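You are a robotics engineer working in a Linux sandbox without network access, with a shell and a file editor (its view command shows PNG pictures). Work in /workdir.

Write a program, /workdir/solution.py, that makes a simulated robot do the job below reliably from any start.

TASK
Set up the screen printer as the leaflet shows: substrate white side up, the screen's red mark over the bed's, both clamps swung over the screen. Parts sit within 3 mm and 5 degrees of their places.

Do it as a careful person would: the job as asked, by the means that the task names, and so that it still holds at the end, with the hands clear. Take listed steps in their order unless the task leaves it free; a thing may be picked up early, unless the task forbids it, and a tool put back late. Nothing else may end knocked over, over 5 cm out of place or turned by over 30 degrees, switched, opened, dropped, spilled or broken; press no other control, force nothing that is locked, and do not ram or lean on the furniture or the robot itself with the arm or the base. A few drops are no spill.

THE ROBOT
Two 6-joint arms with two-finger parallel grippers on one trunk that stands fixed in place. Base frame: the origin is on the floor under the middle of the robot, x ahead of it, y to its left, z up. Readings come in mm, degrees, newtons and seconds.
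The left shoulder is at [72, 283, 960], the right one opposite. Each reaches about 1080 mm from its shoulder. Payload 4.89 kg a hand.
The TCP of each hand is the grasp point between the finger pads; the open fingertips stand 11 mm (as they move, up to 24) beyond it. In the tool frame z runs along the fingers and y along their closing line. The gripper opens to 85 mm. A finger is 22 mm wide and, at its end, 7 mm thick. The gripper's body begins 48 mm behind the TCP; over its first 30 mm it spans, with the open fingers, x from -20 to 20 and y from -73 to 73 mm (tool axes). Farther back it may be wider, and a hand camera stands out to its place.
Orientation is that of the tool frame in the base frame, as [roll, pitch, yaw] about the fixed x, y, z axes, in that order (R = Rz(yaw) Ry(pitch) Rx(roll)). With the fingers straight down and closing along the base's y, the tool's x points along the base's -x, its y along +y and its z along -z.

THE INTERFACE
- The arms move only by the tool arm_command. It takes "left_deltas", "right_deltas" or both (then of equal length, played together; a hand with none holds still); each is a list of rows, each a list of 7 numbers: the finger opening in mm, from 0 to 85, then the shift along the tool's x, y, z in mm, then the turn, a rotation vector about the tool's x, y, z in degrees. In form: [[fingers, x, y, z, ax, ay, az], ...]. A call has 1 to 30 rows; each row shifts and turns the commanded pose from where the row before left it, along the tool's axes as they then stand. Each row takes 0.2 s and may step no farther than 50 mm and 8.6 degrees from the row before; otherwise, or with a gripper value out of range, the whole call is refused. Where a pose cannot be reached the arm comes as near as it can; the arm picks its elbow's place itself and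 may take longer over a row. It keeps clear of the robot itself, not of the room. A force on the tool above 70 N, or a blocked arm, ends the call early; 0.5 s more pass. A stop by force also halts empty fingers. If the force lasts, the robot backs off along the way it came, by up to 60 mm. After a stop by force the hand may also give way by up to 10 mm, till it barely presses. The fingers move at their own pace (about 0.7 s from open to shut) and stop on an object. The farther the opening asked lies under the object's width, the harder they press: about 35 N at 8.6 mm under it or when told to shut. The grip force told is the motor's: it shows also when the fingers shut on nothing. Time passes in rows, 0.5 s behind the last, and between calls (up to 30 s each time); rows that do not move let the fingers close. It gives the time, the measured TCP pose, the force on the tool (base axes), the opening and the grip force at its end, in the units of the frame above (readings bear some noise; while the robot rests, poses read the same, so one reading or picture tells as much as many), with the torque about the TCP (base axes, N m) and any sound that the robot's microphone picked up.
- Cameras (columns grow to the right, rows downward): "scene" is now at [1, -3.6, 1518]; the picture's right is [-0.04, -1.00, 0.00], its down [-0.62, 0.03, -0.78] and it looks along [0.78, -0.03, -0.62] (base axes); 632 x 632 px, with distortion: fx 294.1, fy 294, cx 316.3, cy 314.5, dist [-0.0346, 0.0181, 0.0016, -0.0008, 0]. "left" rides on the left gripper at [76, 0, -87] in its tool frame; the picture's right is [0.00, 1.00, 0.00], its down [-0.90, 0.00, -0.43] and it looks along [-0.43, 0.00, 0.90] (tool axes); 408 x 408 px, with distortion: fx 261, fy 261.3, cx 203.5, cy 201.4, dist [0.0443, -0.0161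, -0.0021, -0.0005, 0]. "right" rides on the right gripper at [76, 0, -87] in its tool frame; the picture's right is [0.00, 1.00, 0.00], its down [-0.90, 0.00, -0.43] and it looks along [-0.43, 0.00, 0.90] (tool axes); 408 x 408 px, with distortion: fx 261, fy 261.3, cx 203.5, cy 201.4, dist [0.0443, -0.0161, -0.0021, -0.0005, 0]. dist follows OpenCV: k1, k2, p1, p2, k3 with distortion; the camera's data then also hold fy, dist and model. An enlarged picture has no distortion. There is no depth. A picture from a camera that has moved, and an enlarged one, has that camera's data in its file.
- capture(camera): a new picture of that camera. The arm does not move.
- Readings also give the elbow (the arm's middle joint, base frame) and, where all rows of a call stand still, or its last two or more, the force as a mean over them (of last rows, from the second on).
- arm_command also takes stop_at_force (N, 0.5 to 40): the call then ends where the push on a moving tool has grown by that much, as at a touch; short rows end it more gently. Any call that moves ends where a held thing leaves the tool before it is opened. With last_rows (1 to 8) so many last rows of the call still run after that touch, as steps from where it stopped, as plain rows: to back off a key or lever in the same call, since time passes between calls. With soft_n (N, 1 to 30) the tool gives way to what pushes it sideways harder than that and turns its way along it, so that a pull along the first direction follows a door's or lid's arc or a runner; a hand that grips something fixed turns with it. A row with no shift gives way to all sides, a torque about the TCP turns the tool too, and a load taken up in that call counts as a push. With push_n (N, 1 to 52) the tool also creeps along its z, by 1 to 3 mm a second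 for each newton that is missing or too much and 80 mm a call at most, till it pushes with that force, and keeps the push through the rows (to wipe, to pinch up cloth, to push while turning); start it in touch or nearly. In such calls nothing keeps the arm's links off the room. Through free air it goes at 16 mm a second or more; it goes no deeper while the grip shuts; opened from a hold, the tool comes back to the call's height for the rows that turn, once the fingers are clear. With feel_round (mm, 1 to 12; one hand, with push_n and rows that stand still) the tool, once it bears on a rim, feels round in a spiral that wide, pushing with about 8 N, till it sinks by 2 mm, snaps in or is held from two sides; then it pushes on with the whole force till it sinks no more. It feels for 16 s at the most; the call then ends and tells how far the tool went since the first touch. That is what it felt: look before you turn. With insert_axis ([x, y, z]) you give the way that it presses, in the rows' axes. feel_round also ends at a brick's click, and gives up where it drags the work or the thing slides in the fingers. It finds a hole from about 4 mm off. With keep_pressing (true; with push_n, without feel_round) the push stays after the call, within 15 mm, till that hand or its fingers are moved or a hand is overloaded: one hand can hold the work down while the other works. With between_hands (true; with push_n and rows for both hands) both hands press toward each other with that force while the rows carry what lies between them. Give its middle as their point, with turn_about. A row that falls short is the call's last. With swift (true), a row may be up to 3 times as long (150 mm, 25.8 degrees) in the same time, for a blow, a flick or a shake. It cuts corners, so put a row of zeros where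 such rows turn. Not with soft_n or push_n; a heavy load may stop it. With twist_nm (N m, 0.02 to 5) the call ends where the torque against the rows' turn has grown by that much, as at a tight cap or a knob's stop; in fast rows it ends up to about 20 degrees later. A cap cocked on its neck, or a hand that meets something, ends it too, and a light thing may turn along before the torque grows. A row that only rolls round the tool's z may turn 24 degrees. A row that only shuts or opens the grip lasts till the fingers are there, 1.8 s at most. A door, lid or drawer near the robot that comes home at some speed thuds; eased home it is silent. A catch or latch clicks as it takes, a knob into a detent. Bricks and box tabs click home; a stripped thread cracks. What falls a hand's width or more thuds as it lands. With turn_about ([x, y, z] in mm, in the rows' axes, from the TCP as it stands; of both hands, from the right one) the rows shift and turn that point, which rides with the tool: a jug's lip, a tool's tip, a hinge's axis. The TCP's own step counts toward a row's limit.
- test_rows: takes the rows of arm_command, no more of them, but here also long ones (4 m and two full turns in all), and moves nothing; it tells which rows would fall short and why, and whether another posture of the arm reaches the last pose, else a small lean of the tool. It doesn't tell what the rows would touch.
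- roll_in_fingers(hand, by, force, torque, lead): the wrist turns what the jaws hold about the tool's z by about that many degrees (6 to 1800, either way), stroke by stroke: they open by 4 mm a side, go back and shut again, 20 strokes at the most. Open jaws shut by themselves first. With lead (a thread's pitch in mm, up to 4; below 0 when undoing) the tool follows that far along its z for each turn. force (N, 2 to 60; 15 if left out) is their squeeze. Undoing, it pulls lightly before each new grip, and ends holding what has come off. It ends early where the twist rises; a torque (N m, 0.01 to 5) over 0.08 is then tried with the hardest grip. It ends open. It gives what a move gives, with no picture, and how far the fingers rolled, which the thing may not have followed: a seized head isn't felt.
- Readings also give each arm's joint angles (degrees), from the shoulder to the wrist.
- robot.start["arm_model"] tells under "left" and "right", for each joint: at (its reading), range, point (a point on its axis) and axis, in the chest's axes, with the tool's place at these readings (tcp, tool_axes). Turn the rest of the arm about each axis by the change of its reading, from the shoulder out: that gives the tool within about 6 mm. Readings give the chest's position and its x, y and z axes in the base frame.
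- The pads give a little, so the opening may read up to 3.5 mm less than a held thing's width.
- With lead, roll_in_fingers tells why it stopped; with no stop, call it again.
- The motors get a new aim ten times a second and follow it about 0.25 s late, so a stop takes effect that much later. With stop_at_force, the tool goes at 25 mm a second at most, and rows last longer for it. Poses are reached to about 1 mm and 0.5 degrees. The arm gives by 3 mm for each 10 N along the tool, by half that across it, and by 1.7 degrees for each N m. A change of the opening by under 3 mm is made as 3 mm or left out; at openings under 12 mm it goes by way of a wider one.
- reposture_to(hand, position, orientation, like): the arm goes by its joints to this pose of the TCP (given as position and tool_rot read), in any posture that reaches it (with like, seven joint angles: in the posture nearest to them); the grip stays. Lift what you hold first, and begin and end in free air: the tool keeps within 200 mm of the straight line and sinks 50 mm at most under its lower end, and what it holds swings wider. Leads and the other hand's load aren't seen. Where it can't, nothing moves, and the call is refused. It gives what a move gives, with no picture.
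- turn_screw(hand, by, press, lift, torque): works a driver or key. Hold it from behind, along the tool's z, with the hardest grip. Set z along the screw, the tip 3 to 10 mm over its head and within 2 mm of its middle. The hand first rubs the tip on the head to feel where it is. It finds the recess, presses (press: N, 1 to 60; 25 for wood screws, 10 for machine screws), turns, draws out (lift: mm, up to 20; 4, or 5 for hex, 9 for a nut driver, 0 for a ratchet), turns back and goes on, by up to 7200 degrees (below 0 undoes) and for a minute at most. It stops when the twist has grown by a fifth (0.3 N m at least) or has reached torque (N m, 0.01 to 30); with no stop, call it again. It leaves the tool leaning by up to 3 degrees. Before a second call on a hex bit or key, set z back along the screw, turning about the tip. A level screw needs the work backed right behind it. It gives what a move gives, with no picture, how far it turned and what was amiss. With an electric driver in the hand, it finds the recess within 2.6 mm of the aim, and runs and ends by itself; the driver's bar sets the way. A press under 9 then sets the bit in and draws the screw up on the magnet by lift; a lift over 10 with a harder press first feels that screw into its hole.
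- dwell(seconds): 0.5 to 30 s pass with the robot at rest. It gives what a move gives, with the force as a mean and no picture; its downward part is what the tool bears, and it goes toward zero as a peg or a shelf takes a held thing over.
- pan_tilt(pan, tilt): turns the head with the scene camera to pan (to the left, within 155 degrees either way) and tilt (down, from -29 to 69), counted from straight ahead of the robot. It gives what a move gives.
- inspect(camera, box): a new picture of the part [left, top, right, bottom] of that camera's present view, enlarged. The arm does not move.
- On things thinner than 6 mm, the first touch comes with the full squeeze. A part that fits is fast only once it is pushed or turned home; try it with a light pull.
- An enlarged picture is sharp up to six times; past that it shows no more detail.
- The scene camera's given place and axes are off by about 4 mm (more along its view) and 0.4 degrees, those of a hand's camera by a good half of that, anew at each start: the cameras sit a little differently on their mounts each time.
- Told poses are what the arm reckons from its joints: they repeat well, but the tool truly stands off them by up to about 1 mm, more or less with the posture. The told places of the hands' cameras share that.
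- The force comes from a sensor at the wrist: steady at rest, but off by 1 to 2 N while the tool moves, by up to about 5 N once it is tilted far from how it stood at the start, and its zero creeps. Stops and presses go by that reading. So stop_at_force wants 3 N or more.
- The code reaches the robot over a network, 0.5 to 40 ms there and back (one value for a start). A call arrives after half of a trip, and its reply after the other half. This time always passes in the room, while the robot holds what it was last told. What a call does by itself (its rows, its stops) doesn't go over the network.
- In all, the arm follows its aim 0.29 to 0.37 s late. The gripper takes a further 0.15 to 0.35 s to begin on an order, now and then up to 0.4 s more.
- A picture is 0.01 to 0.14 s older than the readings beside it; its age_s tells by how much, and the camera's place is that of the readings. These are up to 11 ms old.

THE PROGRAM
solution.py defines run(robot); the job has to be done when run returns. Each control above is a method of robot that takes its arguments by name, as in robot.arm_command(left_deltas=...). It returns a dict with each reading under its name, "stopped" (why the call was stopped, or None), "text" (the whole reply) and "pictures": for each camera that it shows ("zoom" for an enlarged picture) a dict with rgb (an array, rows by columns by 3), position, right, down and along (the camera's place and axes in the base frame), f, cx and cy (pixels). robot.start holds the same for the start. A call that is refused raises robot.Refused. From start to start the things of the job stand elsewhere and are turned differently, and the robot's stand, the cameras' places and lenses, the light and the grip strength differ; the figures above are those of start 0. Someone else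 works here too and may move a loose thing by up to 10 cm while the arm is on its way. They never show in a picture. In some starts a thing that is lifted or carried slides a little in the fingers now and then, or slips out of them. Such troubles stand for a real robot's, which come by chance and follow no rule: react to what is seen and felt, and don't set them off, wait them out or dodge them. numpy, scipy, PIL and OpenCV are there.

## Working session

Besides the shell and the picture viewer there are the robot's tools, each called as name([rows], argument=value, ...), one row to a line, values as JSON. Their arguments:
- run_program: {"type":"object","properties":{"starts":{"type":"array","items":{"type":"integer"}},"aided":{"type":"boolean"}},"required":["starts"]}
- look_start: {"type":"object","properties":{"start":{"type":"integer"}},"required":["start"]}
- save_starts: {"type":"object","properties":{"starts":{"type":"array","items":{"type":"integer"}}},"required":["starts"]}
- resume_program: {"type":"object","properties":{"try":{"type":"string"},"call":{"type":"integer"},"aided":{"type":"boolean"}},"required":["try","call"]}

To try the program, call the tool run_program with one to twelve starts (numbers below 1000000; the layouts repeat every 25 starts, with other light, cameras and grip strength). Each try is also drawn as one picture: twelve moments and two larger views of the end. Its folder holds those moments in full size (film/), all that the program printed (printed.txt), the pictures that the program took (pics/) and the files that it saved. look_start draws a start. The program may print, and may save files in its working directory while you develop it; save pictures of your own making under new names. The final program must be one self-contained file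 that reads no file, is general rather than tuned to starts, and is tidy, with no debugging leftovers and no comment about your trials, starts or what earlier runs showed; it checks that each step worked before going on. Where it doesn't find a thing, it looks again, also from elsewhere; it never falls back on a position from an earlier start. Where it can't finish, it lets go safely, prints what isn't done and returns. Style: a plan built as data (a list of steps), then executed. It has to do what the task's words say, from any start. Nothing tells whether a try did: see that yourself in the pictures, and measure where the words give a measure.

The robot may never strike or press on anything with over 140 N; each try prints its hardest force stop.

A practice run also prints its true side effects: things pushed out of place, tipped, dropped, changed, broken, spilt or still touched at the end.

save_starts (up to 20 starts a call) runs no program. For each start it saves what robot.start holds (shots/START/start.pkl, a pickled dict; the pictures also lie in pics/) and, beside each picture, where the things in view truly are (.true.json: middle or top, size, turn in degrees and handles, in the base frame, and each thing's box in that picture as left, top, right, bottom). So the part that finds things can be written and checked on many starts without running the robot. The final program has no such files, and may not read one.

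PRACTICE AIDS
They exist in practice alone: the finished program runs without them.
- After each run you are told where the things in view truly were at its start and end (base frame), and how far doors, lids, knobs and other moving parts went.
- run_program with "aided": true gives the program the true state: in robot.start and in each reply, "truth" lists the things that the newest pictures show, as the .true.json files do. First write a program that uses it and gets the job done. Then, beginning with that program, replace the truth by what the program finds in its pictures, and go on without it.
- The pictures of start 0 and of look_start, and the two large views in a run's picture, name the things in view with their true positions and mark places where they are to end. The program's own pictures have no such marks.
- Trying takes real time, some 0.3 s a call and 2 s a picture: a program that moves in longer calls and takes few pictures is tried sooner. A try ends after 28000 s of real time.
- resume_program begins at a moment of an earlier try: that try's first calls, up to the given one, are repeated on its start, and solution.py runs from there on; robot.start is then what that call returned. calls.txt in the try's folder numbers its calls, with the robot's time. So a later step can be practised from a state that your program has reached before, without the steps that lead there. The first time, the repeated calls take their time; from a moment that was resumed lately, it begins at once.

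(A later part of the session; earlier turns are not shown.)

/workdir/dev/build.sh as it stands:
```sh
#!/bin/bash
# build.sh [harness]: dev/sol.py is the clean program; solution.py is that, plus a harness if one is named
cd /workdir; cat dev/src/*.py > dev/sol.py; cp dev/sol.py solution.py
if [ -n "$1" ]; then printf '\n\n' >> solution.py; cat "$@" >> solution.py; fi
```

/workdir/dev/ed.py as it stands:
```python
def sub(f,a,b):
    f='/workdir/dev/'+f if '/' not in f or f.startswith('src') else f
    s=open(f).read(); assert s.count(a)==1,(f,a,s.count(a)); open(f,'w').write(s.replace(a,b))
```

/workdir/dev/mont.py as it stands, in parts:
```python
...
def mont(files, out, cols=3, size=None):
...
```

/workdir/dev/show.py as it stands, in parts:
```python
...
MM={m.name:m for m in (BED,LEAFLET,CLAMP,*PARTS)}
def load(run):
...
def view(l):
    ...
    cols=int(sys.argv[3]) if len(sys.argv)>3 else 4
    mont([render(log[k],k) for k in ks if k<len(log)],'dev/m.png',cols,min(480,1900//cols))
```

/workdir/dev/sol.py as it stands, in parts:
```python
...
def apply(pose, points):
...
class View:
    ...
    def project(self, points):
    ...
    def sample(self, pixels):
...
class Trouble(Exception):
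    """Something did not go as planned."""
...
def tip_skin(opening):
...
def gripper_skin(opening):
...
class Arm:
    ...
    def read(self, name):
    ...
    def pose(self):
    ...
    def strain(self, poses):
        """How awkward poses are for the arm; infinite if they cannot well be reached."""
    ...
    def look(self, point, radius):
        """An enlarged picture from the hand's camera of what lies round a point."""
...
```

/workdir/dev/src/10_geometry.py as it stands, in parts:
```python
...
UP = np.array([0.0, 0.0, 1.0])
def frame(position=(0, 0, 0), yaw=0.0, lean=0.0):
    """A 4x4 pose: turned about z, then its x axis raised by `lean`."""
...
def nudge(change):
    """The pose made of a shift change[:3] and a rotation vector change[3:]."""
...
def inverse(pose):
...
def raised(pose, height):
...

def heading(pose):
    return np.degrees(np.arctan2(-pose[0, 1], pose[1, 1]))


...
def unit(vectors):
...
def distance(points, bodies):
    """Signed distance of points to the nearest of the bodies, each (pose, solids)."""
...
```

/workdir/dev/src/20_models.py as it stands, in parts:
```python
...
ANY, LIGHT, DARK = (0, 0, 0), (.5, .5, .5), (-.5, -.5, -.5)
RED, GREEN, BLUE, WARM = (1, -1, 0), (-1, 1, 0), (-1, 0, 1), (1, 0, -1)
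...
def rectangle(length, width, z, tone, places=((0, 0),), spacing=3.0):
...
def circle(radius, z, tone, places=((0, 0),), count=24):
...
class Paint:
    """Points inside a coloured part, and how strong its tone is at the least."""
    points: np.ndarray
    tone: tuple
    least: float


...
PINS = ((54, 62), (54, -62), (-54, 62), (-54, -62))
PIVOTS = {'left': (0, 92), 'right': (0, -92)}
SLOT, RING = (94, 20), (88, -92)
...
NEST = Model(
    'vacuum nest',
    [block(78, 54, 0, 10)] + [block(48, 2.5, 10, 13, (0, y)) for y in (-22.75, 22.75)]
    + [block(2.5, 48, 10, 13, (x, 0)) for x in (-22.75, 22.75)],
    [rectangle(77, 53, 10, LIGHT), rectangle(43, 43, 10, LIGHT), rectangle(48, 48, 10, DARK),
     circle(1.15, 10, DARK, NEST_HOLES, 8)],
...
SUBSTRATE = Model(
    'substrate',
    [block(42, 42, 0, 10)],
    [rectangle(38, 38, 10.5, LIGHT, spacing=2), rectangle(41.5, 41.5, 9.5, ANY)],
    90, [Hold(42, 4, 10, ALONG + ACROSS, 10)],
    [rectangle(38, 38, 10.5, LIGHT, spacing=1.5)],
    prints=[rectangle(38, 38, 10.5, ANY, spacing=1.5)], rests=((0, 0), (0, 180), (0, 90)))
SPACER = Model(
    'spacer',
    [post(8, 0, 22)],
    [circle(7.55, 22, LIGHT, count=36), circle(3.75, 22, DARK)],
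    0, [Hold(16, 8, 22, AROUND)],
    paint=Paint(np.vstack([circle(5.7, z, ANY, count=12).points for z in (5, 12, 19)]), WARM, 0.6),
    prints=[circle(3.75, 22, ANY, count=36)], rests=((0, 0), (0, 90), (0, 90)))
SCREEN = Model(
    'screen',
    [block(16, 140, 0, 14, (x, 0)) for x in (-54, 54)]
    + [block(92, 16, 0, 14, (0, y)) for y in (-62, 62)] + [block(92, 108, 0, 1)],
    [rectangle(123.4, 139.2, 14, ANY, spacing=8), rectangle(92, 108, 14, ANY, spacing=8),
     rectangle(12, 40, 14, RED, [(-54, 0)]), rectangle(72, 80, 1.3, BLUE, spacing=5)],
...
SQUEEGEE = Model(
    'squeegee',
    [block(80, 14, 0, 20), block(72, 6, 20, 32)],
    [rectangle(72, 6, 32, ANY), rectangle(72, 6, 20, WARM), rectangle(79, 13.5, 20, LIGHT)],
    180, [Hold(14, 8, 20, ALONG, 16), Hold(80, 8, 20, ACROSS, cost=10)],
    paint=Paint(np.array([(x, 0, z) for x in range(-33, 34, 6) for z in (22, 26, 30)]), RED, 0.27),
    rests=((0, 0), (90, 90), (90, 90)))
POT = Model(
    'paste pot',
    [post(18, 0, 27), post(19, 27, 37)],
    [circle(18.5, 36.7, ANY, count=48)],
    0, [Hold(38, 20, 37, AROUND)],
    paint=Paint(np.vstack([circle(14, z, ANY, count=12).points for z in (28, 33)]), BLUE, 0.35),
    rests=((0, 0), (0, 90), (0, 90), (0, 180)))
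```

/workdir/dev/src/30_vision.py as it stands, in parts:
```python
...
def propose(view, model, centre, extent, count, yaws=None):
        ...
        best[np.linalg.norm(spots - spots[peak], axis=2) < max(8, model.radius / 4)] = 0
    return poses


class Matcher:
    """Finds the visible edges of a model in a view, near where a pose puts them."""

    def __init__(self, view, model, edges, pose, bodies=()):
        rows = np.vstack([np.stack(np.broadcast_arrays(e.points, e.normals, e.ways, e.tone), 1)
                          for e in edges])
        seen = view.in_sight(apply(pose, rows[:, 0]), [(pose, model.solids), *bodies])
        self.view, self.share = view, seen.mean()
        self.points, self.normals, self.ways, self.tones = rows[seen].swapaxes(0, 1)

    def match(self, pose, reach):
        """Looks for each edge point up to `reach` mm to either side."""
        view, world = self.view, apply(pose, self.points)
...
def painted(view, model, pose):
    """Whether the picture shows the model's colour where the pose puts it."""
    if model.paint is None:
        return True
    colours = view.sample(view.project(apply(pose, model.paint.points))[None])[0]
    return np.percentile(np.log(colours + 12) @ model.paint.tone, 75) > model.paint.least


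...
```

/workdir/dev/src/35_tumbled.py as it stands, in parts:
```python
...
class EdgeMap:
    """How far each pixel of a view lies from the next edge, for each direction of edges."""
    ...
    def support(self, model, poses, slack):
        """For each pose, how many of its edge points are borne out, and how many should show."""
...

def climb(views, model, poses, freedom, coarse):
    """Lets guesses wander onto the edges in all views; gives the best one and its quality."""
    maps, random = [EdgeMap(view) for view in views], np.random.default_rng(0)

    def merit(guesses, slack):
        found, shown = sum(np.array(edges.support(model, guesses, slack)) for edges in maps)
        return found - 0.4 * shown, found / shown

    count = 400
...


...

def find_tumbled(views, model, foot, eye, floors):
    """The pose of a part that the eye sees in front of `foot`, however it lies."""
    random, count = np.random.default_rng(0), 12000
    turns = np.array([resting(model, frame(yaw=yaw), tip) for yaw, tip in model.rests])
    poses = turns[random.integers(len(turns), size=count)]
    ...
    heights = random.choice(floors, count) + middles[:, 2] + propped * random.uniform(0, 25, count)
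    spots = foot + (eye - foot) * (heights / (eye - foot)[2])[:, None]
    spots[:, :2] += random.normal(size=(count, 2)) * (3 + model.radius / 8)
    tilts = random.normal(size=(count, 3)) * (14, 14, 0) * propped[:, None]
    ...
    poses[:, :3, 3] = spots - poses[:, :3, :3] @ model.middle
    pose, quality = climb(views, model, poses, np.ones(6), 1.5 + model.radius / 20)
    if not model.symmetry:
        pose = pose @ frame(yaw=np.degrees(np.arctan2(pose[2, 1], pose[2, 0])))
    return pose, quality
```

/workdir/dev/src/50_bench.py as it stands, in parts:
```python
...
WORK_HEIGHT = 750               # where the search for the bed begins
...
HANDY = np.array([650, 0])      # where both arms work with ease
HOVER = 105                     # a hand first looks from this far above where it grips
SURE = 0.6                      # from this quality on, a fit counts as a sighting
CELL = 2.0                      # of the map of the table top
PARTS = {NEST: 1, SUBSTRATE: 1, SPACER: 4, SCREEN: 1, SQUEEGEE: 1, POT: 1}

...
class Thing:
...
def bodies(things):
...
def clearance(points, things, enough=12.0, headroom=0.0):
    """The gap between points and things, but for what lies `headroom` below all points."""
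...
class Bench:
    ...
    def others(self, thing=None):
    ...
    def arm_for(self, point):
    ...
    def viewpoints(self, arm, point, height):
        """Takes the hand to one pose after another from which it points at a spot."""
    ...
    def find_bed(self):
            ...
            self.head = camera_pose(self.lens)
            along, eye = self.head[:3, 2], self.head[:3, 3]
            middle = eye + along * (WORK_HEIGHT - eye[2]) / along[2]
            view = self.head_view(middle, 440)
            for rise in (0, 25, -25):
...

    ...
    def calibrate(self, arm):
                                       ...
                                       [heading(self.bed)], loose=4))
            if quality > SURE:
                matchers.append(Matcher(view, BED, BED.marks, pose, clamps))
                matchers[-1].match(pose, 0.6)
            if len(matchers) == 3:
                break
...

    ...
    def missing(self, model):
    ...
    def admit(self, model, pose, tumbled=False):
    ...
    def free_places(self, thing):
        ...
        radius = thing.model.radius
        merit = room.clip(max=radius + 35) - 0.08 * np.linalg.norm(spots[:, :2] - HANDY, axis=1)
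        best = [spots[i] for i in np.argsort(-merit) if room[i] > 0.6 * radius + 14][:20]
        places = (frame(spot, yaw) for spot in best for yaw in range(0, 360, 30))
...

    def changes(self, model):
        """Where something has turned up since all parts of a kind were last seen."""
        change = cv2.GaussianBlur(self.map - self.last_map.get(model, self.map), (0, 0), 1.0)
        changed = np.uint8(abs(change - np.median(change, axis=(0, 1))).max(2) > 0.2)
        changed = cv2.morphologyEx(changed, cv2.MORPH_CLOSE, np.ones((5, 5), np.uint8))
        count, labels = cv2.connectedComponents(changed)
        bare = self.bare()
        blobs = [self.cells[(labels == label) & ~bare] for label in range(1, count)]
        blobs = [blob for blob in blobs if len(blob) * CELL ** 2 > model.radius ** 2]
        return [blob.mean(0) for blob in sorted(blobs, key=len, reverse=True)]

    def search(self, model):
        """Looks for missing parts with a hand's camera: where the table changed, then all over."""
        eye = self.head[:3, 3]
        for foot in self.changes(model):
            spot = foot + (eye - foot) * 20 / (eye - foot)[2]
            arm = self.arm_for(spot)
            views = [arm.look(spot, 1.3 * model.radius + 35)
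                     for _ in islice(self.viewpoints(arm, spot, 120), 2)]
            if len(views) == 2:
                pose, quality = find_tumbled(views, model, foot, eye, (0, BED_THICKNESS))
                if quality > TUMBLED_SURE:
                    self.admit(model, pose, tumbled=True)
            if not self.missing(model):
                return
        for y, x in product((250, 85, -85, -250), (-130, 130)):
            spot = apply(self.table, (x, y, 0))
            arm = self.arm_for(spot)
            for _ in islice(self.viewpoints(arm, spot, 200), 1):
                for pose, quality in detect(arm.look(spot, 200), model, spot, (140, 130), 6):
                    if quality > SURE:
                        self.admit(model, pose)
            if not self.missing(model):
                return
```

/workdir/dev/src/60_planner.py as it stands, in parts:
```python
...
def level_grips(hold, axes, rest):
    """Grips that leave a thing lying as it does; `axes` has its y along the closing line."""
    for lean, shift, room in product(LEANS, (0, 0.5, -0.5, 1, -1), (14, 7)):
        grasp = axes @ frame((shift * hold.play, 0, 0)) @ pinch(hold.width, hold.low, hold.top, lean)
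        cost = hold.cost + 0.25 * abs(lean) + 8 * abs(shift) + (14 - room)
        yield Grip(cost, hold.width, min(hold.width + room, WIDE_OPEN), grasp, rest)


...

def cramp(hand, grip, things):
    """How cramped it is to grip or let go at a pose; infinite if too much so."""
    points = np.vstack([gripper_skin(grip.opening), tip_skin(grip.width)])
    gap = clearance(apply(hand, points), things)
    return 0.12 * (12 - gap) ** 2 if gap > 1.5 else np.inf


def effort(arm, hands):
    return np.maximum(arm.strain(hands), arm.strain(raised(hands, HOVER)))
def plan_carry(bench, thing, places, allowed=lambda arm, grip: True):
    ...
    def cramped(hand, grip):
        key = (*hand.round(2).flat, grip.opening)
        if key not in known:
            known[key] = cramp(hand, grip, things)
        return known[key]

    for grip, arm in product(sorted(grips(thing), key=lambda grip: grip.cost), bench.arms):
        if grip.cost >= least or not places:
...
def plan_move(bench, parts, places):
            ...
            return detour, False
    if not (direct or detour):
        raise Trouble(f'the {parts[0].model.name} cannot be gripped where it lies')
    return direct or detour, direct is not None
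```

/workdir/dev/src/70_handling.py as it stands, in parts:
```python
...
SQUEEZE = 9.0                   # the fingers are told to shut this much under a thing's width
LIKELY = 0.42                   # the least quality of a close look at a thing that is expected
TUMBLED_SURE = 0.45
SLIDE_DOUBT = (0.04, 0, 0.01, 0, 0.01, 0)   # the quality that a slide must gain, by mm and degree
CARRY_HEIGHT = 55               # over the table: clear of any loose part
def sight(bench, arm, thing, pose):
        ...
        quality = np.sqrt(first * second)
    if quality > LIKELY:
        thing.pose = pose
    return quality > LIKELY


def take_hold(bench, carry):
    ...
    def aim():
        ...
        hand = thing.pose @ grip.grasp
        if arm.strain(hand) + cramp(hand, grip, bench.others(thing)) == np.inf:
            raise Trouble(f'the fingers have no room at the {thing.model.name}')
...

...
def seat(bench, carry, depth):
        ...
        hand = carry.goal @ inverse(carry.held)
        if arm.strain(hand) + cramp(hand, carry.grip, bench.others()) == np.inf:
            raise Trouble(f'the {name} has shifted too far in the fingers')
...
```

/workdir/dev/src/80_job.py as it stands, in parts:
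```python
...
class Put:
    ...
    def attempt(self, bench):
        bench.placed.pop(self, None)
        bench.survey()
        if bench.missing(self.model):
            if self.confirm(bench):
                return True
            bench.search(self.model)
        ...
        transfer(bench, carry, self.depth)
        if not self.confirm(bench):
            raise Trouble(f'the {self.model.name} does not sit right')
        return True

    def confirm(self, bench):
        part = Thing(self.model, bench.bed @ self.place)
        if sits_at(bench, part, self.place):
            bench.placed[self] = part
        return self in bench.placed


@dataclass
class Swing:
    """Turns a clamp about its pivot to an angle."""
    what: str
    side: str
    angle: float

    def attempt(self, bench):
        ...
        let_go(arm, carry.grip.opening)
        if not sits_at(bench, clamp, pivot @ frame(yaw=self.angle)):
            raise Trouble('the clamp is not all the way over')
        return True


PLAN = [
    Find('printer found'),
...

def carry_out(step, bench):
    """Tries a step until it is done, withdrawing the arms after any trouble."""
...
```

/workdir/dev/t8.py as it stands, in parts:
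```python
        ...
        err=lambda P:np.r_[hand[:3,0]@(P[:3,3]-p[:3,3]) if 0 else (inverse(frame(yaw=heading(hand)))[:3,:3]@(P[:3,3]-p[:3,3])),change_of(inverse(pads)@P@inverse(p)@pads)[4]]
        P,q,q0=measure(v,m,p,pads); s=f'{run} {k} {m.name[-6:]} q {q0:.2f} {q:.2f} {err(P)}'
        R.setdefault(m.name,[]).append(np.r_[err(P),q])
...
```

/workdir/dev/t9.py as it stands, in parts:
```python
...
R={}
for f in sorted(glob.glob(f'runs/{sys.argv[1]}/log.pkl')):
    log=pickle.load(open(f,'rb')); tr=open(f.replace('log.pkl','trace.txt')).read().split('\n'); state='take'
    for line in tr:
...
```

```bash
cd /workdir && cat > dev/t10.py <<'E'
from show import *
SUBSTRATE.paint=Paint(rectangle(40.5,40.5,8,ANY).points,BLUE,-9)
R={}
def pval(v,m,p): return np.percentile(np.log(v.sample(v.project(apply(p,m.paint.points))[None])[0]+12)@m.paint.tone,75)
for f in sorted(glob.glob(f'runs/{sys.argv[1]}/log.pkl')):
    log=pickle.load(open(f,'rb')); tr=open(f.replace('log.pkl','trace.txt')).read().split('\n'); state='take'
    for line in tr:
        if 'SURVEY' in line: state='empty'
        if ' TAKE ' in line: state='take'
        if 'SEATED' in line: state='seated'
        if '  pic ' in line: k=int(line.split('pic ')[1].split()[0])
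        if '  sight ' in line and log[k]['fits']:
            F=log[k]['fits']; n,_,_,p,q2=F[-1]; m=MM[n]
            if not m.paint: continue
            v=view(log[k]); b=max(F[:-1],key=lambda x:x[4])
            R.setdefault((n,state),[]).append((b[4],pval(v,m,b[3]),f[5:16],k))
    for k,l in enumerate(log):
        if l['cam']=='scene' and l['fits']:
            v=None
            for n,_,_,p,q in l['fits']:
                if MM[n].paint and q>.6:
                    v=v or view(l); R.setdefault((n,'head'),[]).append((q,pval(v,MM[n],p),f[5:16],k))
pickle.dump(R,open('dev/paints.pkl','wb'))
for key in sorted(R):
    a=np.array([r[:2] for r in R[key]]); print(key,len(a))
    print('   paint hist',dict(zip(np.round(np.arange(-.2,1.3,.1),1).tolist(),np.histogram(a[:,1].clip(-.2,1.29),np.arange(-.2,1.31,.1))[0].tolist())))
E
python3 dev/t10.py '01[56]*' | sed -E 's/-?[0-9.]+: 0,? ?//g'
```

```text
('paste pot', 'empty') 4
   paint hist {0.1: 4, }
('paste pot', 'head') 228
   paint hist {0.0: 15, 0.1: 6, 0.2: 5, 0.3: 25, 0.4: 23, 0.5: 12, 0.6: 42, 0.7: 50, 0.8: 15, 0.9: 11, 1.1: 24, }
('paste pot', 'seated') 9
   paint hist {0.6: 2, 0.7: 1, 0.9: 5, 1.0: 1, }
('paste pot', 'take') 24
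   paint hist {0.3: 1, 0.4: 2, 0.5: 2, 0.7: 4, 0.8: 4, 0.9: 6, 1.0: 5, }
('spacer', 'empty') 62
   paint hist {-0.2: 58, -0.1: 4, }
('spacer', 'head') 596
   paint hist {-0.2: 51, -0.1: 43, 0.0: 45, 0.1: 15, 0.2: 1, 0.3: 1, 0.4: 1, 0.6: 2, 0.7: 22, 0.8: 34, 0.9: 35, 1.0: 66, 1.1: 104, 1.2: 176}
('spacer', 'seated') 50
   paint hist {0.4: 2, 0.5: 3, 0.6: 5, 0.7: 9, 0.8: 17, 0.9: 13, 1.0: 1, }
('spacer', 'take') 115
   paint hist {0.3: 1, 0.7: 3, 0.8: 15, 0.9: 37, 1.0: 32, 1.1: 14, 1.2: 13}
('squeegee', 'empty') 16
   paint hist {-0.2: 16, }
('squeegee', 'head') 190
   paint hist {0.0: 5, 0.1: 1, 0.2: 24, 0.3: 10, 0.4: 1, 0.5: 62, 0.6: 87, }
('squeegee', 'seated') 9
   paint hist {0.5: 5, 0.6: 4, }
('squeegee', 'take') 24
   paint hist {0.3: 1, 0.5: 12, 0.6: 11, }
('substrate', 'empty') 6
   paint hist {0.1: 6, }
('substrate', 'head') 46
   paint hist {-0.1: 6, 0.0: 3, 0.2: 1, 0.4: 6, 0.5: 2, 0.6: 6, 0.7: 10, 0.8: 5, 0.9: 3, 1.0: 4, }
('substrate', 'seated') 11
   paint hist {0.8: 4, 0.9: 7, }
('substrate', 'take') 34
   paint hist {0.7: 1, 0.8: 9, 0.9: 16, 1.0: 7, 1.1: 1, }
```

```bash
cd /workdir && ls runs/016_start25 && cat > dev/t11.py <<'E'
from show import *
R=pickle.load(open('dev/paints.pkl','rb'))
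def pval(v,m,p): return np.percentile(np.log(v.sample(v.project(apply(p,m.paint.points))[None])[0]+12)@m.paint.tone,75)
SUBSTRATE.paint=Paint(rectangle(40.5,40.5,8,ANY).points,BLUE,-9)
ims=[];seen=set()
for key,lo,hi in ((('paste pot','head'),.15,.5),(('squeegee','head'),.1,.45),(('substrate','head'),-.2,.5),(('spacer','head'),.15,.7),(('spacer','take'),0,.6),(('paste pot','take'),0,.45),(('squeegee','take'),0,.45)):
    for q,pv,run,k in R[key]:
        if lo<pv<hi and (key,run,round(pv/.15)) not in seen:
            seen.add((key,run,round(pv/.15)))
            log=pickle.load(open(f'runs/{run.strip("/l")}/log.pkl','rb')); l=log[k]; v=view(l); m=MM[key[0]]
            p=[x[3] for x in l['fits'] if x[0]==key[0] and x[4]==q][0]
            im=cv2.imdecode(l['pic']['rgb'],1); c=v.project(apply(p,m.middle)); r=int(v.f/np.linalg.norm(v.pose[:3,3]-p[:3,3])*(m.radius+25))
            im=cv2.resize(cv2.getRectSubPix(im,(2*r,2*r),tuple(map(float,c))),(200,200)); cv2.putText(im,f'{key[0][-6:]} q{q:.2f} p{pv:.2f}',(2,14),0,.5,(0,255,255),1); cv2.putText(im,f'{run} {k}',(2,194),0,.45,(0,255,255),1); ims.append(im)
print(len(ims)); mont(ims[:54],'dev/m.png',9,200)
E
python3 dev/t11.py
```

```text
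calls.txt
film
film.png
log.pkl
pics
printed.txt
solution.py
trace.txt
27
```

View /workdir/dev/m.png

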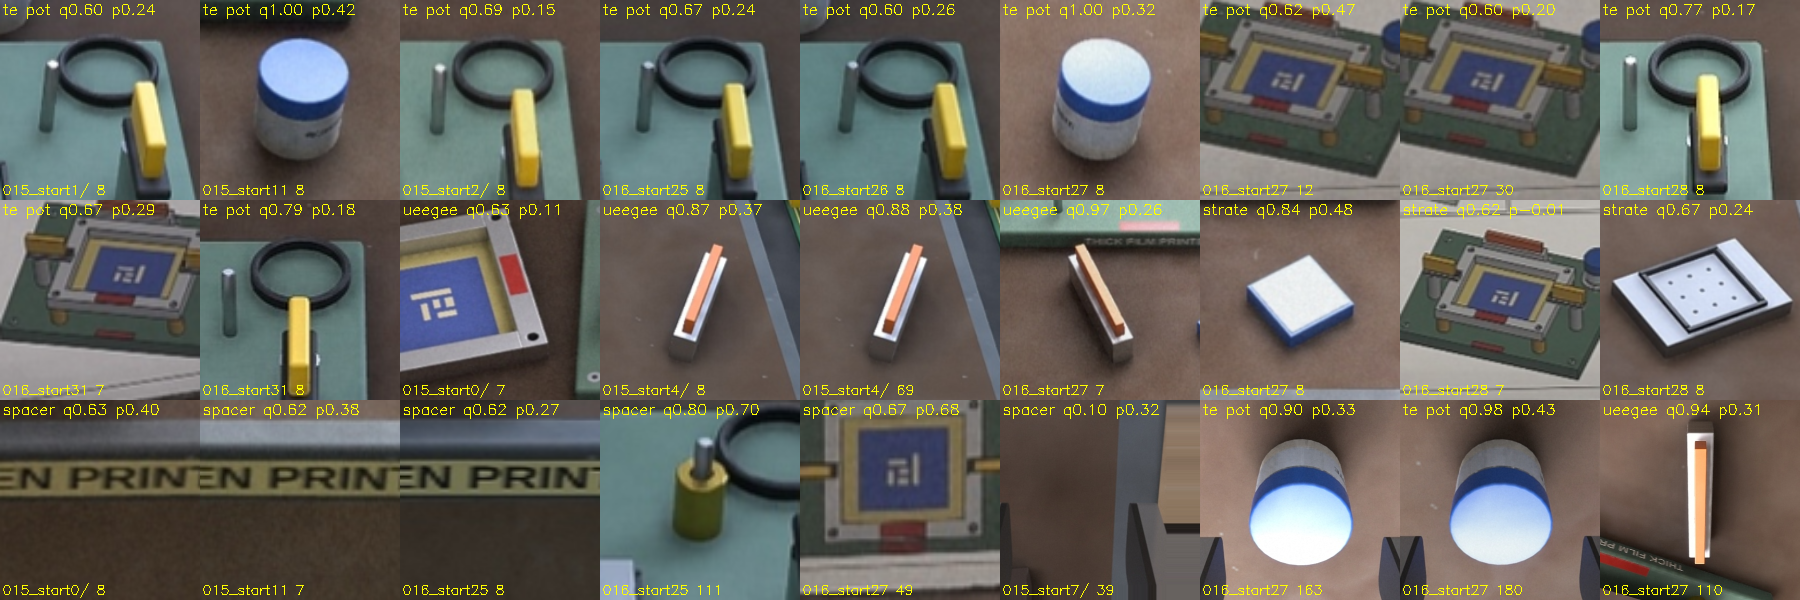

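```bash
cd /workdir && sed -i 's/^R={}/POT.paint=Paint(np.vstack([circle(17.5, z, ANY, count=12).points for z in (28, 30)]), BLUE, 0.35)\nR={}/' dev/t10.py && python3 dev/t10.py '01[56]*' | sed -E 's/-?[0-9.]+: 0,? ?//g' | head -8; python3 - <<'E'
import pickle
R=pickle.load(open('/workdir/dev/paints.pkl','rb'))
a=sorted((round(r[1],2),round(r[0],2)) for r in R['paste pot','head'])
print([x for x in a if x[1]>.85][:10]); print([x for x in a if x[1]<.85][-10:])
E
```

```text
('paste pot', 'empty') 4
   paint hist {0.0: 1, 0.1: 3, }
('paste pot', 'head') 228
   paint hist {0.0: 15, 0.1: 5, 0.2: 5, 0.3: 6, 0.4: 14, 0.5: 1, 0.6: 1, 0.7: 2, 0.8: 41, 0.9: 39, 1.0: 75, 1.1: 24, }
('paste pot', 'seated') 9
   paint hist {0.7: 2, 0.8: 2, 0.9: 5, }
('paste pot', 'take') 24
   paint hist {0.8: 9, 0.9: 10, 1.0: 5, }
[(np.float64(0.82), np.float64(1.0)), (np.float64(0.82), np.float64(1.0)), (np.float64(0.83), np.float64(1.0)), (np.float64(0.83), np.float64(1.0)), (np.float64(0.84), np.float64(1.0)), (np.float64(0.84), np.float64(1.0)), (np.float64(0.84), np.float64(1.0)), (np.float64(0.84), np.float64(1.0)), (np.float64(0.84), np.float64(1.0)), (np.float64(0.84), np.float64(1.0))]
[(np.float64(0.43), np.float64(0.6)), (np.float64(0.43), np.float64(0.6)), (np.float64(0.43), np.float64(0.6)), (np.float64(0.47), np.float64(0.62)), (np.float64(0.47), np.float64(0.65)), (np.float64(0.48), np.float64(0.62)), (np.float64(0.51), np.float64(0.6)), (np.float64(0.65), np.float64(0.6)), (np.float64(0.77), np.float64(0.6)), (np.float64(0.8), np.float64(0.6))]
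```

```bash
cd /workdir/dev && cp -r src src_v2 && cat > /tmp/e.py <<'E'
from ed import sub
# graded paint
sub('src/20_models.py','''    """Points inside a coloured part, and how strong its tone is at the least."""
    points: np.ndarray
    tone: tuple
    least: float''','''    """Points inside a coloured part, its tone, and how strong that should show."""
    points: np.ndarray
    tone: tuple
    strength: float''')
sub('src/20_models.py','''    prints=[rectangle(38, 38, 10.5, ANY, spacing=1.5)], rests''','''    paint=Paint(rectangle(40.5, 40.5, 8, ANY).points, BLUE, 0.45),
    prints=[rectangle(38, 38, 10.5, ANY, spacing=1.5)], rests''')
sub('src/20_models.py',"(5, 12, 19)]), WARM, 0.6)","(5, 12, 19)]), WARM, 0.6)")
sub('src/20_models.py',"(22, 26, 30)]), RED, 0.27)","(22, 26, 30)]), RED, 0.32)")
sub('src/20_models.py',"circle(14, z, ANY, count=12).points for z in (28, 33)]), BLUE, 0.35)","circle(17.5, z, ANY, count=12).points for z in (28, 30)]), BLUE, 0.6)")
sub('src/30_vision.py','''    """Whether the picture shows the model's colour where the pose puts it."""
    if model.paint is None:
        return True
    colours = view.sample(view.project(apply(pose, model.paint.points))[None])[0]
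    return np.percentile(np.log(colours + 12) @ model.paint.tone, 75) > model.paint.least''','''    """How well (0 to 1) the picture shows the model's colour where the pose puts it."""
    if model.paint is None:
        return 1.0
    colours = view.sample(view.project(apply(pose, model.paint.points))[None])[0]
    strength = np.percentile(np.log(colours + 12) @ model.paint.tone, 75)
    return np.clip(strength / model.paint.strength, 0, 1)''')

# tumbled
sub('src/35_tumbled.py','''def climb(views, model, poses, freedom, coarse):
    """Lets guesses wander onto the edges in all views; gives the best one and its quality."""
    maps, random = [EdgeMap(view) for view in views], np.random.default_rng(0)

    def merit(guesses, slack):
        found, shown = sum(np.array(edges.support(model, guesses, slack)) for edges in maps)
        return found - 0.4 * shown, found / shown
''','''def climb(views, model, poses, freedom, coarse, bodies=()):
    """Lets guesses wander onto the edges in all views; gives the best one and its quality."""
    maps, random = [EdgeMap(view) for view in views], np.random.default_rng(0)

    def merit(guesses, slack):
        found, shown = sum(np.array(edges.support(model, guesses, slack)) for edges in maps)
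        found *= distance(guesses[:, :3] @ (*model.middle, 1), bodies) > 1
        return found - 0.4 * shown, found / shown
''')
sub('src/35_tumbled.py','''def find_tumbled(views, model, foot, eye, floors):
    """The pose of a part that the eye sees in front of `foot`, however it lies."""
    random, count = np.random.default_rng(0), 12000
''','''def laid_flat(model, pose, floors):
    """The pose nearest to a given one in which a part lies flat at one of the heights."""
    axis = pose[:3, abs(pose[2, :3]).argmax()]
    about = frame(apply(pose, model.middle))
    flat = about @ nudge((0, 0, 0, *np.degrees(np.arccos(abs(axis[2]).clip(0, 1))) * unit(
        np.cross(axis * np.sign(axis[2]), UP)))) @ inverse(about) @ pose
    return raised(flat, min(floors - apply(flat, model.skin)[:, 2].min(), key=abs))


def guesses_at(model, foot, eye, floors, count=16000):
    """Poses of a part on the line from an eye to `foot`, lying or propped up on the floors."""
    random = np.random.default_rng(0)
''')
sub('src/35_tumbled.py','''    spots = foot + (eye - foot) * (heights / (eye - foot)[2])[:, None]
    spots[:, :2] += random.normal(size=(count, 2)) * (3 + model.radius / 8)''','''    spots = on_line(foot, eye, heights)
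    spots[:, :2] += random.normal(size=(count, 2)) * (4 + model.radius / 6)''')
sub('src/35_tumbled.py','''    pose, quality = climb(views, model, poses, np.ones(6), 1.5 + model.radius / 20)
    if not model.symmetry:
        pose = pose @ frame(yaw=np.degrees(np.arctan2(pose[2, 1], pose[2, 0])))
    return pose, quality
''','''    return poses


def find_tumbled(views, model, foot, eye, floors, bodies):
    """The pose of a part that the eye sees in front of `foot`, however it lies."""
    pose, quality = climb(views, model, guesses_at(model, foot, eye, floors), np.ones(6),
                          1.5 + model.radius / 20, bodies)
    if not model.symmetry:
        pose = pose @ frame(yaw=np.degrees(np.arctan2(pose[2, 1], pose[2, 0])))
    flat, as_flat = climb(views, model, np.array([laid_flat(model, pose, floors)] * 30),
                          (1, 1, 0, 0, 0, 1), 1.5, bodies)
    if as_flat > quality - 0.05:
        return flat, as_flat
    return raised(pose, max(0, floors.min() - apply(pose, model.skin)[:, 2].min())), quality
''')
sub('src/10_geometry.py','''def heading(pose):''','''def on_line(a, b, heights):
    """The points of the line through a and b that lie at given heights."""
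    return a + np.multiply.outer((np.asarray(heights) - a[2]) / (b - a)[2], b - a)


def heading(pose):''')
sub('src/50_bench.py','''            along, eye = self.head[:3, 2], self.head[:3, 3]
            middle = eye + along * (WORK_HEIGHT - eye[2]) / along[2]
''','''            middle = on_line(self.head[:3, 3], apply(self.head, UP), WORK_HEIGHT)
''')
s=open('src/50_bench.py').read()
a=s.index('    def changes(self, model):'); b=s.index('        for y, x in product((250')
s=s[:a]+'''    def changes(self, model):
        """Spots where something has turned up since all parts of a kind were last seen."""
        change = cv2.GaussianBlur(self.map - self.last_map.get(model, self.map), (0, 0), 1.0)
        changed = (abs(change - np.median(change, axis=(0, 1))).max(2) > 0.2) & ~self.bare()
        density = cv2.GaussianBlur(np.float32(changed), (0, 0), 0.6 * model.radius / CELL)
        spots = []
        while density.max() > 0.12 and len(spots) < 8:
            spots.append(self.cells[np.unravel_index(density.argmax(), density.shape)])
            density[np.linalg.norm(self.cells - spots[-1], axis=2) < 2 * model.radius + 15] = 0
        return spots

    def strays(self, model):
        """Patches of about a part's size on the bare table that no known thing accounts for."""
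        count, patches = cv2.connectedComponents(np.uint8(~self.bare()))
        patches = (self.cells[patches == label] for label in range(1, count))
        spots = [patch.mean(0) for patch in patches
                 if 1 < len(patch) * (CELL / model.radius) ** 2 < 12]
        return [spot for spot in spots if self.floor_seen(spot) < self.table[2, 3] + 2][:6]

    def floor_seen(self, foot):
        """The height at which the head's line of sight to a spot on the table meets a thing."""
        heights = foot[2] + np.arange(0, 80, 0.5)
        hit = distance(on_line(foot, self.head[:3, 3], heights), bodies(self.others())) < 0.1
        return heights[hit].max(initial=foot[2])

    def search(self, model):
        """Looks for missing parts with a hand's camera: at likely spots, then all over."""
        eye = self.head[:3, 3]
        for foot in self.changes(model) + self.strays(model):
            floors = np.array([self.table[2, 3], self.bed[2, 3], self.floor_seen(foot)])
            spot = on_line(foot, eye, floors[-1] + 12)
            arm = self.arm_for(spot)
            views = [arm.look(spot, 1.3 * model.radius + 35)
                     for _ in islice(self.viewpoints(arm, spot, 120), 2)]
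            if len(views) == 2:
                pose, quality = find_tumbled(views, model, foot, eye, floors, bodies(self.others()))
                if quality > TUMBLED_SURE:
                    self.admit(model, pose, tumbled=True)
            if not self.missing(model):
                return
'''+s[b:]
open('src/50_bench.py','w').write(s)
sub('src/50_bench.py','''SURE = 0.6                      # from this quality on, a fit counts as a sighting
''','''SURE = 0.6                      # from this quality on, a fit counts as a sighting
TUMBLED_SURE = 0.68             # the same, where the part may lie any which way
''')
sub('src/50_bench.py','''room.clip(max=radius + 35) - 0.08 * np.linalg.norm(spots[:, :2] - HANDY, axis=1)
        best = [spots[i] for i in np.argsort(-merit) if room[i] > 0.6 * radius + 14][:20]''','''room.clip(max=radius + 55) - 0.06 * np.linalg.norm(spots[:, :2] - HANDY, axis=1)
        best = [spots[i] for i in np.argsort(-merit) if room[i] > 0.6 * radius + 14][:24]''')

# planner
sub('src/60_planner.py','''    for lean, shift, room in product(LEANS, (0, 0.5, -0.5, 1, -1), (14, 7)):
        grasp = axes @ frame((shift * hold.play, 0, 0)) @ pinch(hold.width, hold.low, hold.top, lean)
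        cost = hold.cost + 0.25 * abs(lean) + 8 * abs(shift) + (14 - room)
''','''    for lean, shift, room, rise in product(LEANS, (0, 0.5, -0.5, 1, -1), (14, 7), (0, 0.4)):
        low = hold.low + rise * (hold.top - hold.low)
        grasp = axes @ frame((shift * hold.play, 0, 0)) @ pinch(hold.width, low, hold.top, lean)
        cost = hold.cost + 0.25 * abs(lean) + 8 * abs(shift) + (14 - room) + 100 * rise
''')
sub('src/60_planner.py','''def cramp(hand, grip, things):
    """How cramped it is to grip or let go at a pose; infinite if too much so."""
    points = np.vstack([gripper_skin(grip.opening), tip_skin(grip.width)])
    gap = clearance(apply(hand, points), things)
    return 0.12 * (12 - gap) ** 2 if gap > 1.5 else np.inf


''','''def elbow_room(hand, grip, things):
    """The gap round the gripper while it grips or lets go at a pose."""
    points = np.vstack([gripper_skin(grip.opening), tip_skin(grip.width)])
    return clearance(apply(hand, points), things)


''')
sub('src/60_planner.py','''        key = (*hand.round(2).flat, grip.opening)
        if key not in known:
            known[key] = cramp(hand, grip, things)
        return known[key]
''','''        key = (*hand.round(2).flat, grip.opening)
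        if key not in known:
            gap = elbow_room(hand, grip, things)
            known[key] = 0.12 * (12 - gap) ** 2 if gap > 1.5 else np.inf
        return known[key]
''')
sub('src/60_planner.py','''    if not (direct or detour):
        raise Trouble(f'the {parts[0].model.name} cannot be gripped where it lies')
    return direct or detour, direct is not None
''','''    return direct or detour or plan_room(bench, (tumbled or parts)[0]), direct is not None


def plan_room(bench, part):
    """A carry that takes the nearest loose neighbour away from a part that cannot be gripped."""
    def gap(thing):
        return distance(part.middle, bodies([thing])) - part.model.radius

    for thing in sorted(bench.loose, key=gap):
        if thing is not part and gap(thing) < 70:
            places = [place for place in bench.free_places(thing)
                      if gap(Thing(thing.model, place)) > 70]
            carry = plan_carry(bench, thing, places)
            if carry:
                return carry
    raise Trouble(f'the {part.model.name} cannot be gripped where it lies')
''')

# handling
sub('src/70_handling.py','''LIKELY = 0.42                   # the least quality of a close look at a thing that is expected
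TUMBLED_SURE = 0.45
''','''LIKELY = 0.42                   # the least quality of a look at a thing between the fingers
''')
sub('src/70_handling.py','''    if quality > LIKELY:
        thing.pose = pose
    return quality > LIKELY
''','''    if quality > SURE:
        thing.pose = pose
    return quality > SURE
''')
sub('src/70_handling.py','''        if arm.strain(hand) + cramp(hand, grip, bench.others(thing)) == np.inf:''','''        if arm.strain(hand) == np.inf or elbow_room(hand, grip, bench.others(thing)) < 0.7:''')
sub('src/70_handling.py','''        if arm.strain(hand) + cramp(hand, carry.grip, bench.others()) == np.inf:''','''        if arm.strain(hand) == np.inf or elbow_room(hand, carry.grip, bench.others()) < -0.5:''')

# job
s=open('src/80_job.py').read()
s=s.replace('''        bench.placed.pop(self, None)
        bench.survey()''','''        bench.survey()''')
s=s.replace('''        part = Thing(self.model, bench.bed @ self.place)
        if sits_at(bench, part, self.place):
            bench.placed[self] = part
        return self in bench.placed
''','''        bench.placed.pop(self, None)
        if sits_at(bench, Thing(self.model, bench.bed @ self.place), self.place):
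            bench.placed[self] = Thing(self.model, bench.bed @ self.place)
        return self in bench.placed
''')
s=s.replace('''        if not sits_at(bench, clamp, pivot @ frame(yaw=self.angle)):
            raise Trouble('the clamp is not all the way over')
        return True
''','''        if not self.confirm(bench):
            raise Trouble('the clamp is not all the way over')
        return True

    def confirm(self, bench):
        return sits_at(bench, bench.clamps[self.side], frame((*PIVOTS[self.side], 0), self.angle))


@dataclass
class Review:
    """Looks whether earlier steps still hold, and repeats those that do not."""
    what: str
    steps: list

    def attempt(self, bench):
        return all(step.confirm(bench) or carry_out(step, bench) for step in self.steps)
''')
a=s.index('PLAN = ['); b=s.index('def carry_out')
s=s[:a]+'''UNDER_SCREEN = [
    Put('substrate in the nest', SUBSTRATE, frame((0, 0, 10)), depth=3),
    *(Put(f'spacer on pin {number}', SPACER, frame((*pin, 0)), depth=35)
      for number, pin in enumerate(PINS, 1)),
]
AFTER_SCREEN = [
    Swing('left clamp over the screen', 'left', 90),
    Swing('right clamp over the screen', 'right', -90),
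    Put('squeegee in its slot', SQUEEGEE, frame((*SLOT, 0), 90), depth=6),
    Put('paste pot in its ring', POT, frame((*RING, 0)), depth=6),
]
PLAN = [
    Find('printer found'),
    Put("nest in the bed's frame", NEST, frame(yaw=90), depth=3),
    *UNDER_SCREEN,
    Review('bed ready for the screen', UNDER_SCREEN),
    Put('screen on the pins', SCREEN, frame((0, 0, 22)), depth=13),
    *AFTER_SCREEN,
    Review('last look', AFTER_SCREEN),
]
ATTEMPTS = 12


'''+s[b:]
open('src/80_job.py','w').write(s)
E
cp /tmp/e.py e5.py && python3 e5.py && rm e5.py && ./build.sh dev/h.py dev/drop.py && cat tv.py | head -20
```

```text
import sys, glob, pickle, time; sys.path.insert(0,'dev')
from sol import *
from mont import mont
np.set_printoptions(precision=1,suppress=True,linewidth=200)
M={'vacuum nest':NEST,'blank substrate':SUBSTRATE,'spacer':SPACER,'printing screen':SCREEN,'squeegee':SQUEEGEE,'paste pot':POT}
def tp(t): return frame((*t['centre'][:2],740),t['yaw']+(90 if 'screen' in t['name'] else 0))
def draw(v,model,pose,col=(255,0,255),im=None,edges=None):
    if im is None: im=v.rgb[...,::-1].clip(0,255).astype('u1').copy()
    for e in edges or model.edges:
        for u in v.project(apply(pose,e.points)): cv2.circle(im,tuple(np.round(u.clip(-2000,2000)*8).astype(int)),4,col,-1,cv2.LINE_AA,3)
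    return im
if __name__=='__main__':
  ims=[]
  for f in sorted(sum([glob.glob(a+'/log.pkl') for a in sys.argv[1:]],[])):
    log=pickle.load(open(f,'rb')); B=log[-1]['B']; seen=log[-1]['seen']
    v=View(log[0]['pic'],np.eye(4)); t0=time.time()
    r=detect(v,BED,(830,0,756),(200,250),3,yaws=np.arange(-20,21,4.))
    print(f,'bed',[(p[:3,3]-B,round(heading(p),1),round(q,2)) for p,q in r[:2]],round(time.time()-t0,1))
    off=r[0][0][:3,3]-B
    for l,dy in zip(log[1:3],(165,-165)):
```

```bash
cd /workdir/dev && cat > e5.py <<'E'
from ed import sub
sub('src/80_job.py','''class Review:
    """Looks whether earlier steps still hold, and repeats those that do not."""
    what: str
    steps: list

    def attempt(self, bench):
        return all(step.confirm(bench) or carry_out(step, bench) for step in self.steps)
''','''class Recheck:
    """Looks whether an earlier step still holds, and repeats it if not."""
    step: object

    @property
    def what(self):
        return f'{self.step.what}, checked again'

    def attempt(self, bench):
        return self.step.confirm(bench) or self.step.attempt(bench)
''')
sub('src/80_job.py',"    Review('bed ready for the screen', UNDER_SCREEN),\n","    *map(Recheck, UNDER_SCREEN),\n")
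sub('src/80_job.py',"    Review('last look', AFTER_SCREEN),\n","    *map(Recheck, AFTER_SCREEN),\n")
E
python3 e5.py && rm e5.py && ./build.sh dev/h.py dev/drop.py && cd .. && cat > dev/t12.py <<'E'
from tum import *
class B(Bench):
    def __init__(s): pass
ims=[]
for f in sorted(glob.glob(f'runs/{sys.argv[1]}/log.pkl')):
    log=pickle.load(open(f,'rb')); tr=open(f.replace('log.pkl','trace.txt')).read()
    names=[l.split('CHANGES ')[1].split(' [')[0] for l in tr.split('\n') if 'CHANGES' in l]; last=None
    for l,n in zip([l for l in log if 'map' in l],names):
        b=B(); b.map=l['map'].astype('f4'); b.table=l['table']; m=MM[n]; b.last_map={m:l['last'].astype('f4')}
        b.cells=apply(b.table, np.mgrid[-330:330:CELL, -420:420:CELL, :1].T[0]); b.floor_seen=lambda s:0
        sp=b.changes(m); st=b.strays(m)
        if last is not None and sp and np.linalg.norm(last-sp[0])<4: continue
        last=sp[0] if sp else None
        im=(np.exp(b.map)-12).clip(0,255).astype('u1')[...,::-1].copy()
        for L,c in ((sp,(0,255,0)),(st,(255,0,255))):
          for i,s in enumerate(L):
            x,y,_=apply(inverse(b.table),s); u=(int((x+330)/2),int((y+420)/2)); cv2.circle(im,u,10 if c[0] else 7,c,1); cv2.putText(im,str(i),(u[0]+8,u[1]-8*(c[0]>0)+8),0,.4,c,1)
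        im=np.ascontiguousarray(im[45:375]); cv2.putText(im,f'{f[9:16]} {n}',(3,14),0,.5,(0,255,255),1); ims.append(im)
print(len(ims)); mont(ims[:24],'dev/m.png',6,330)
E
python3 dev/t12.py '016*'
```

```text
23
```

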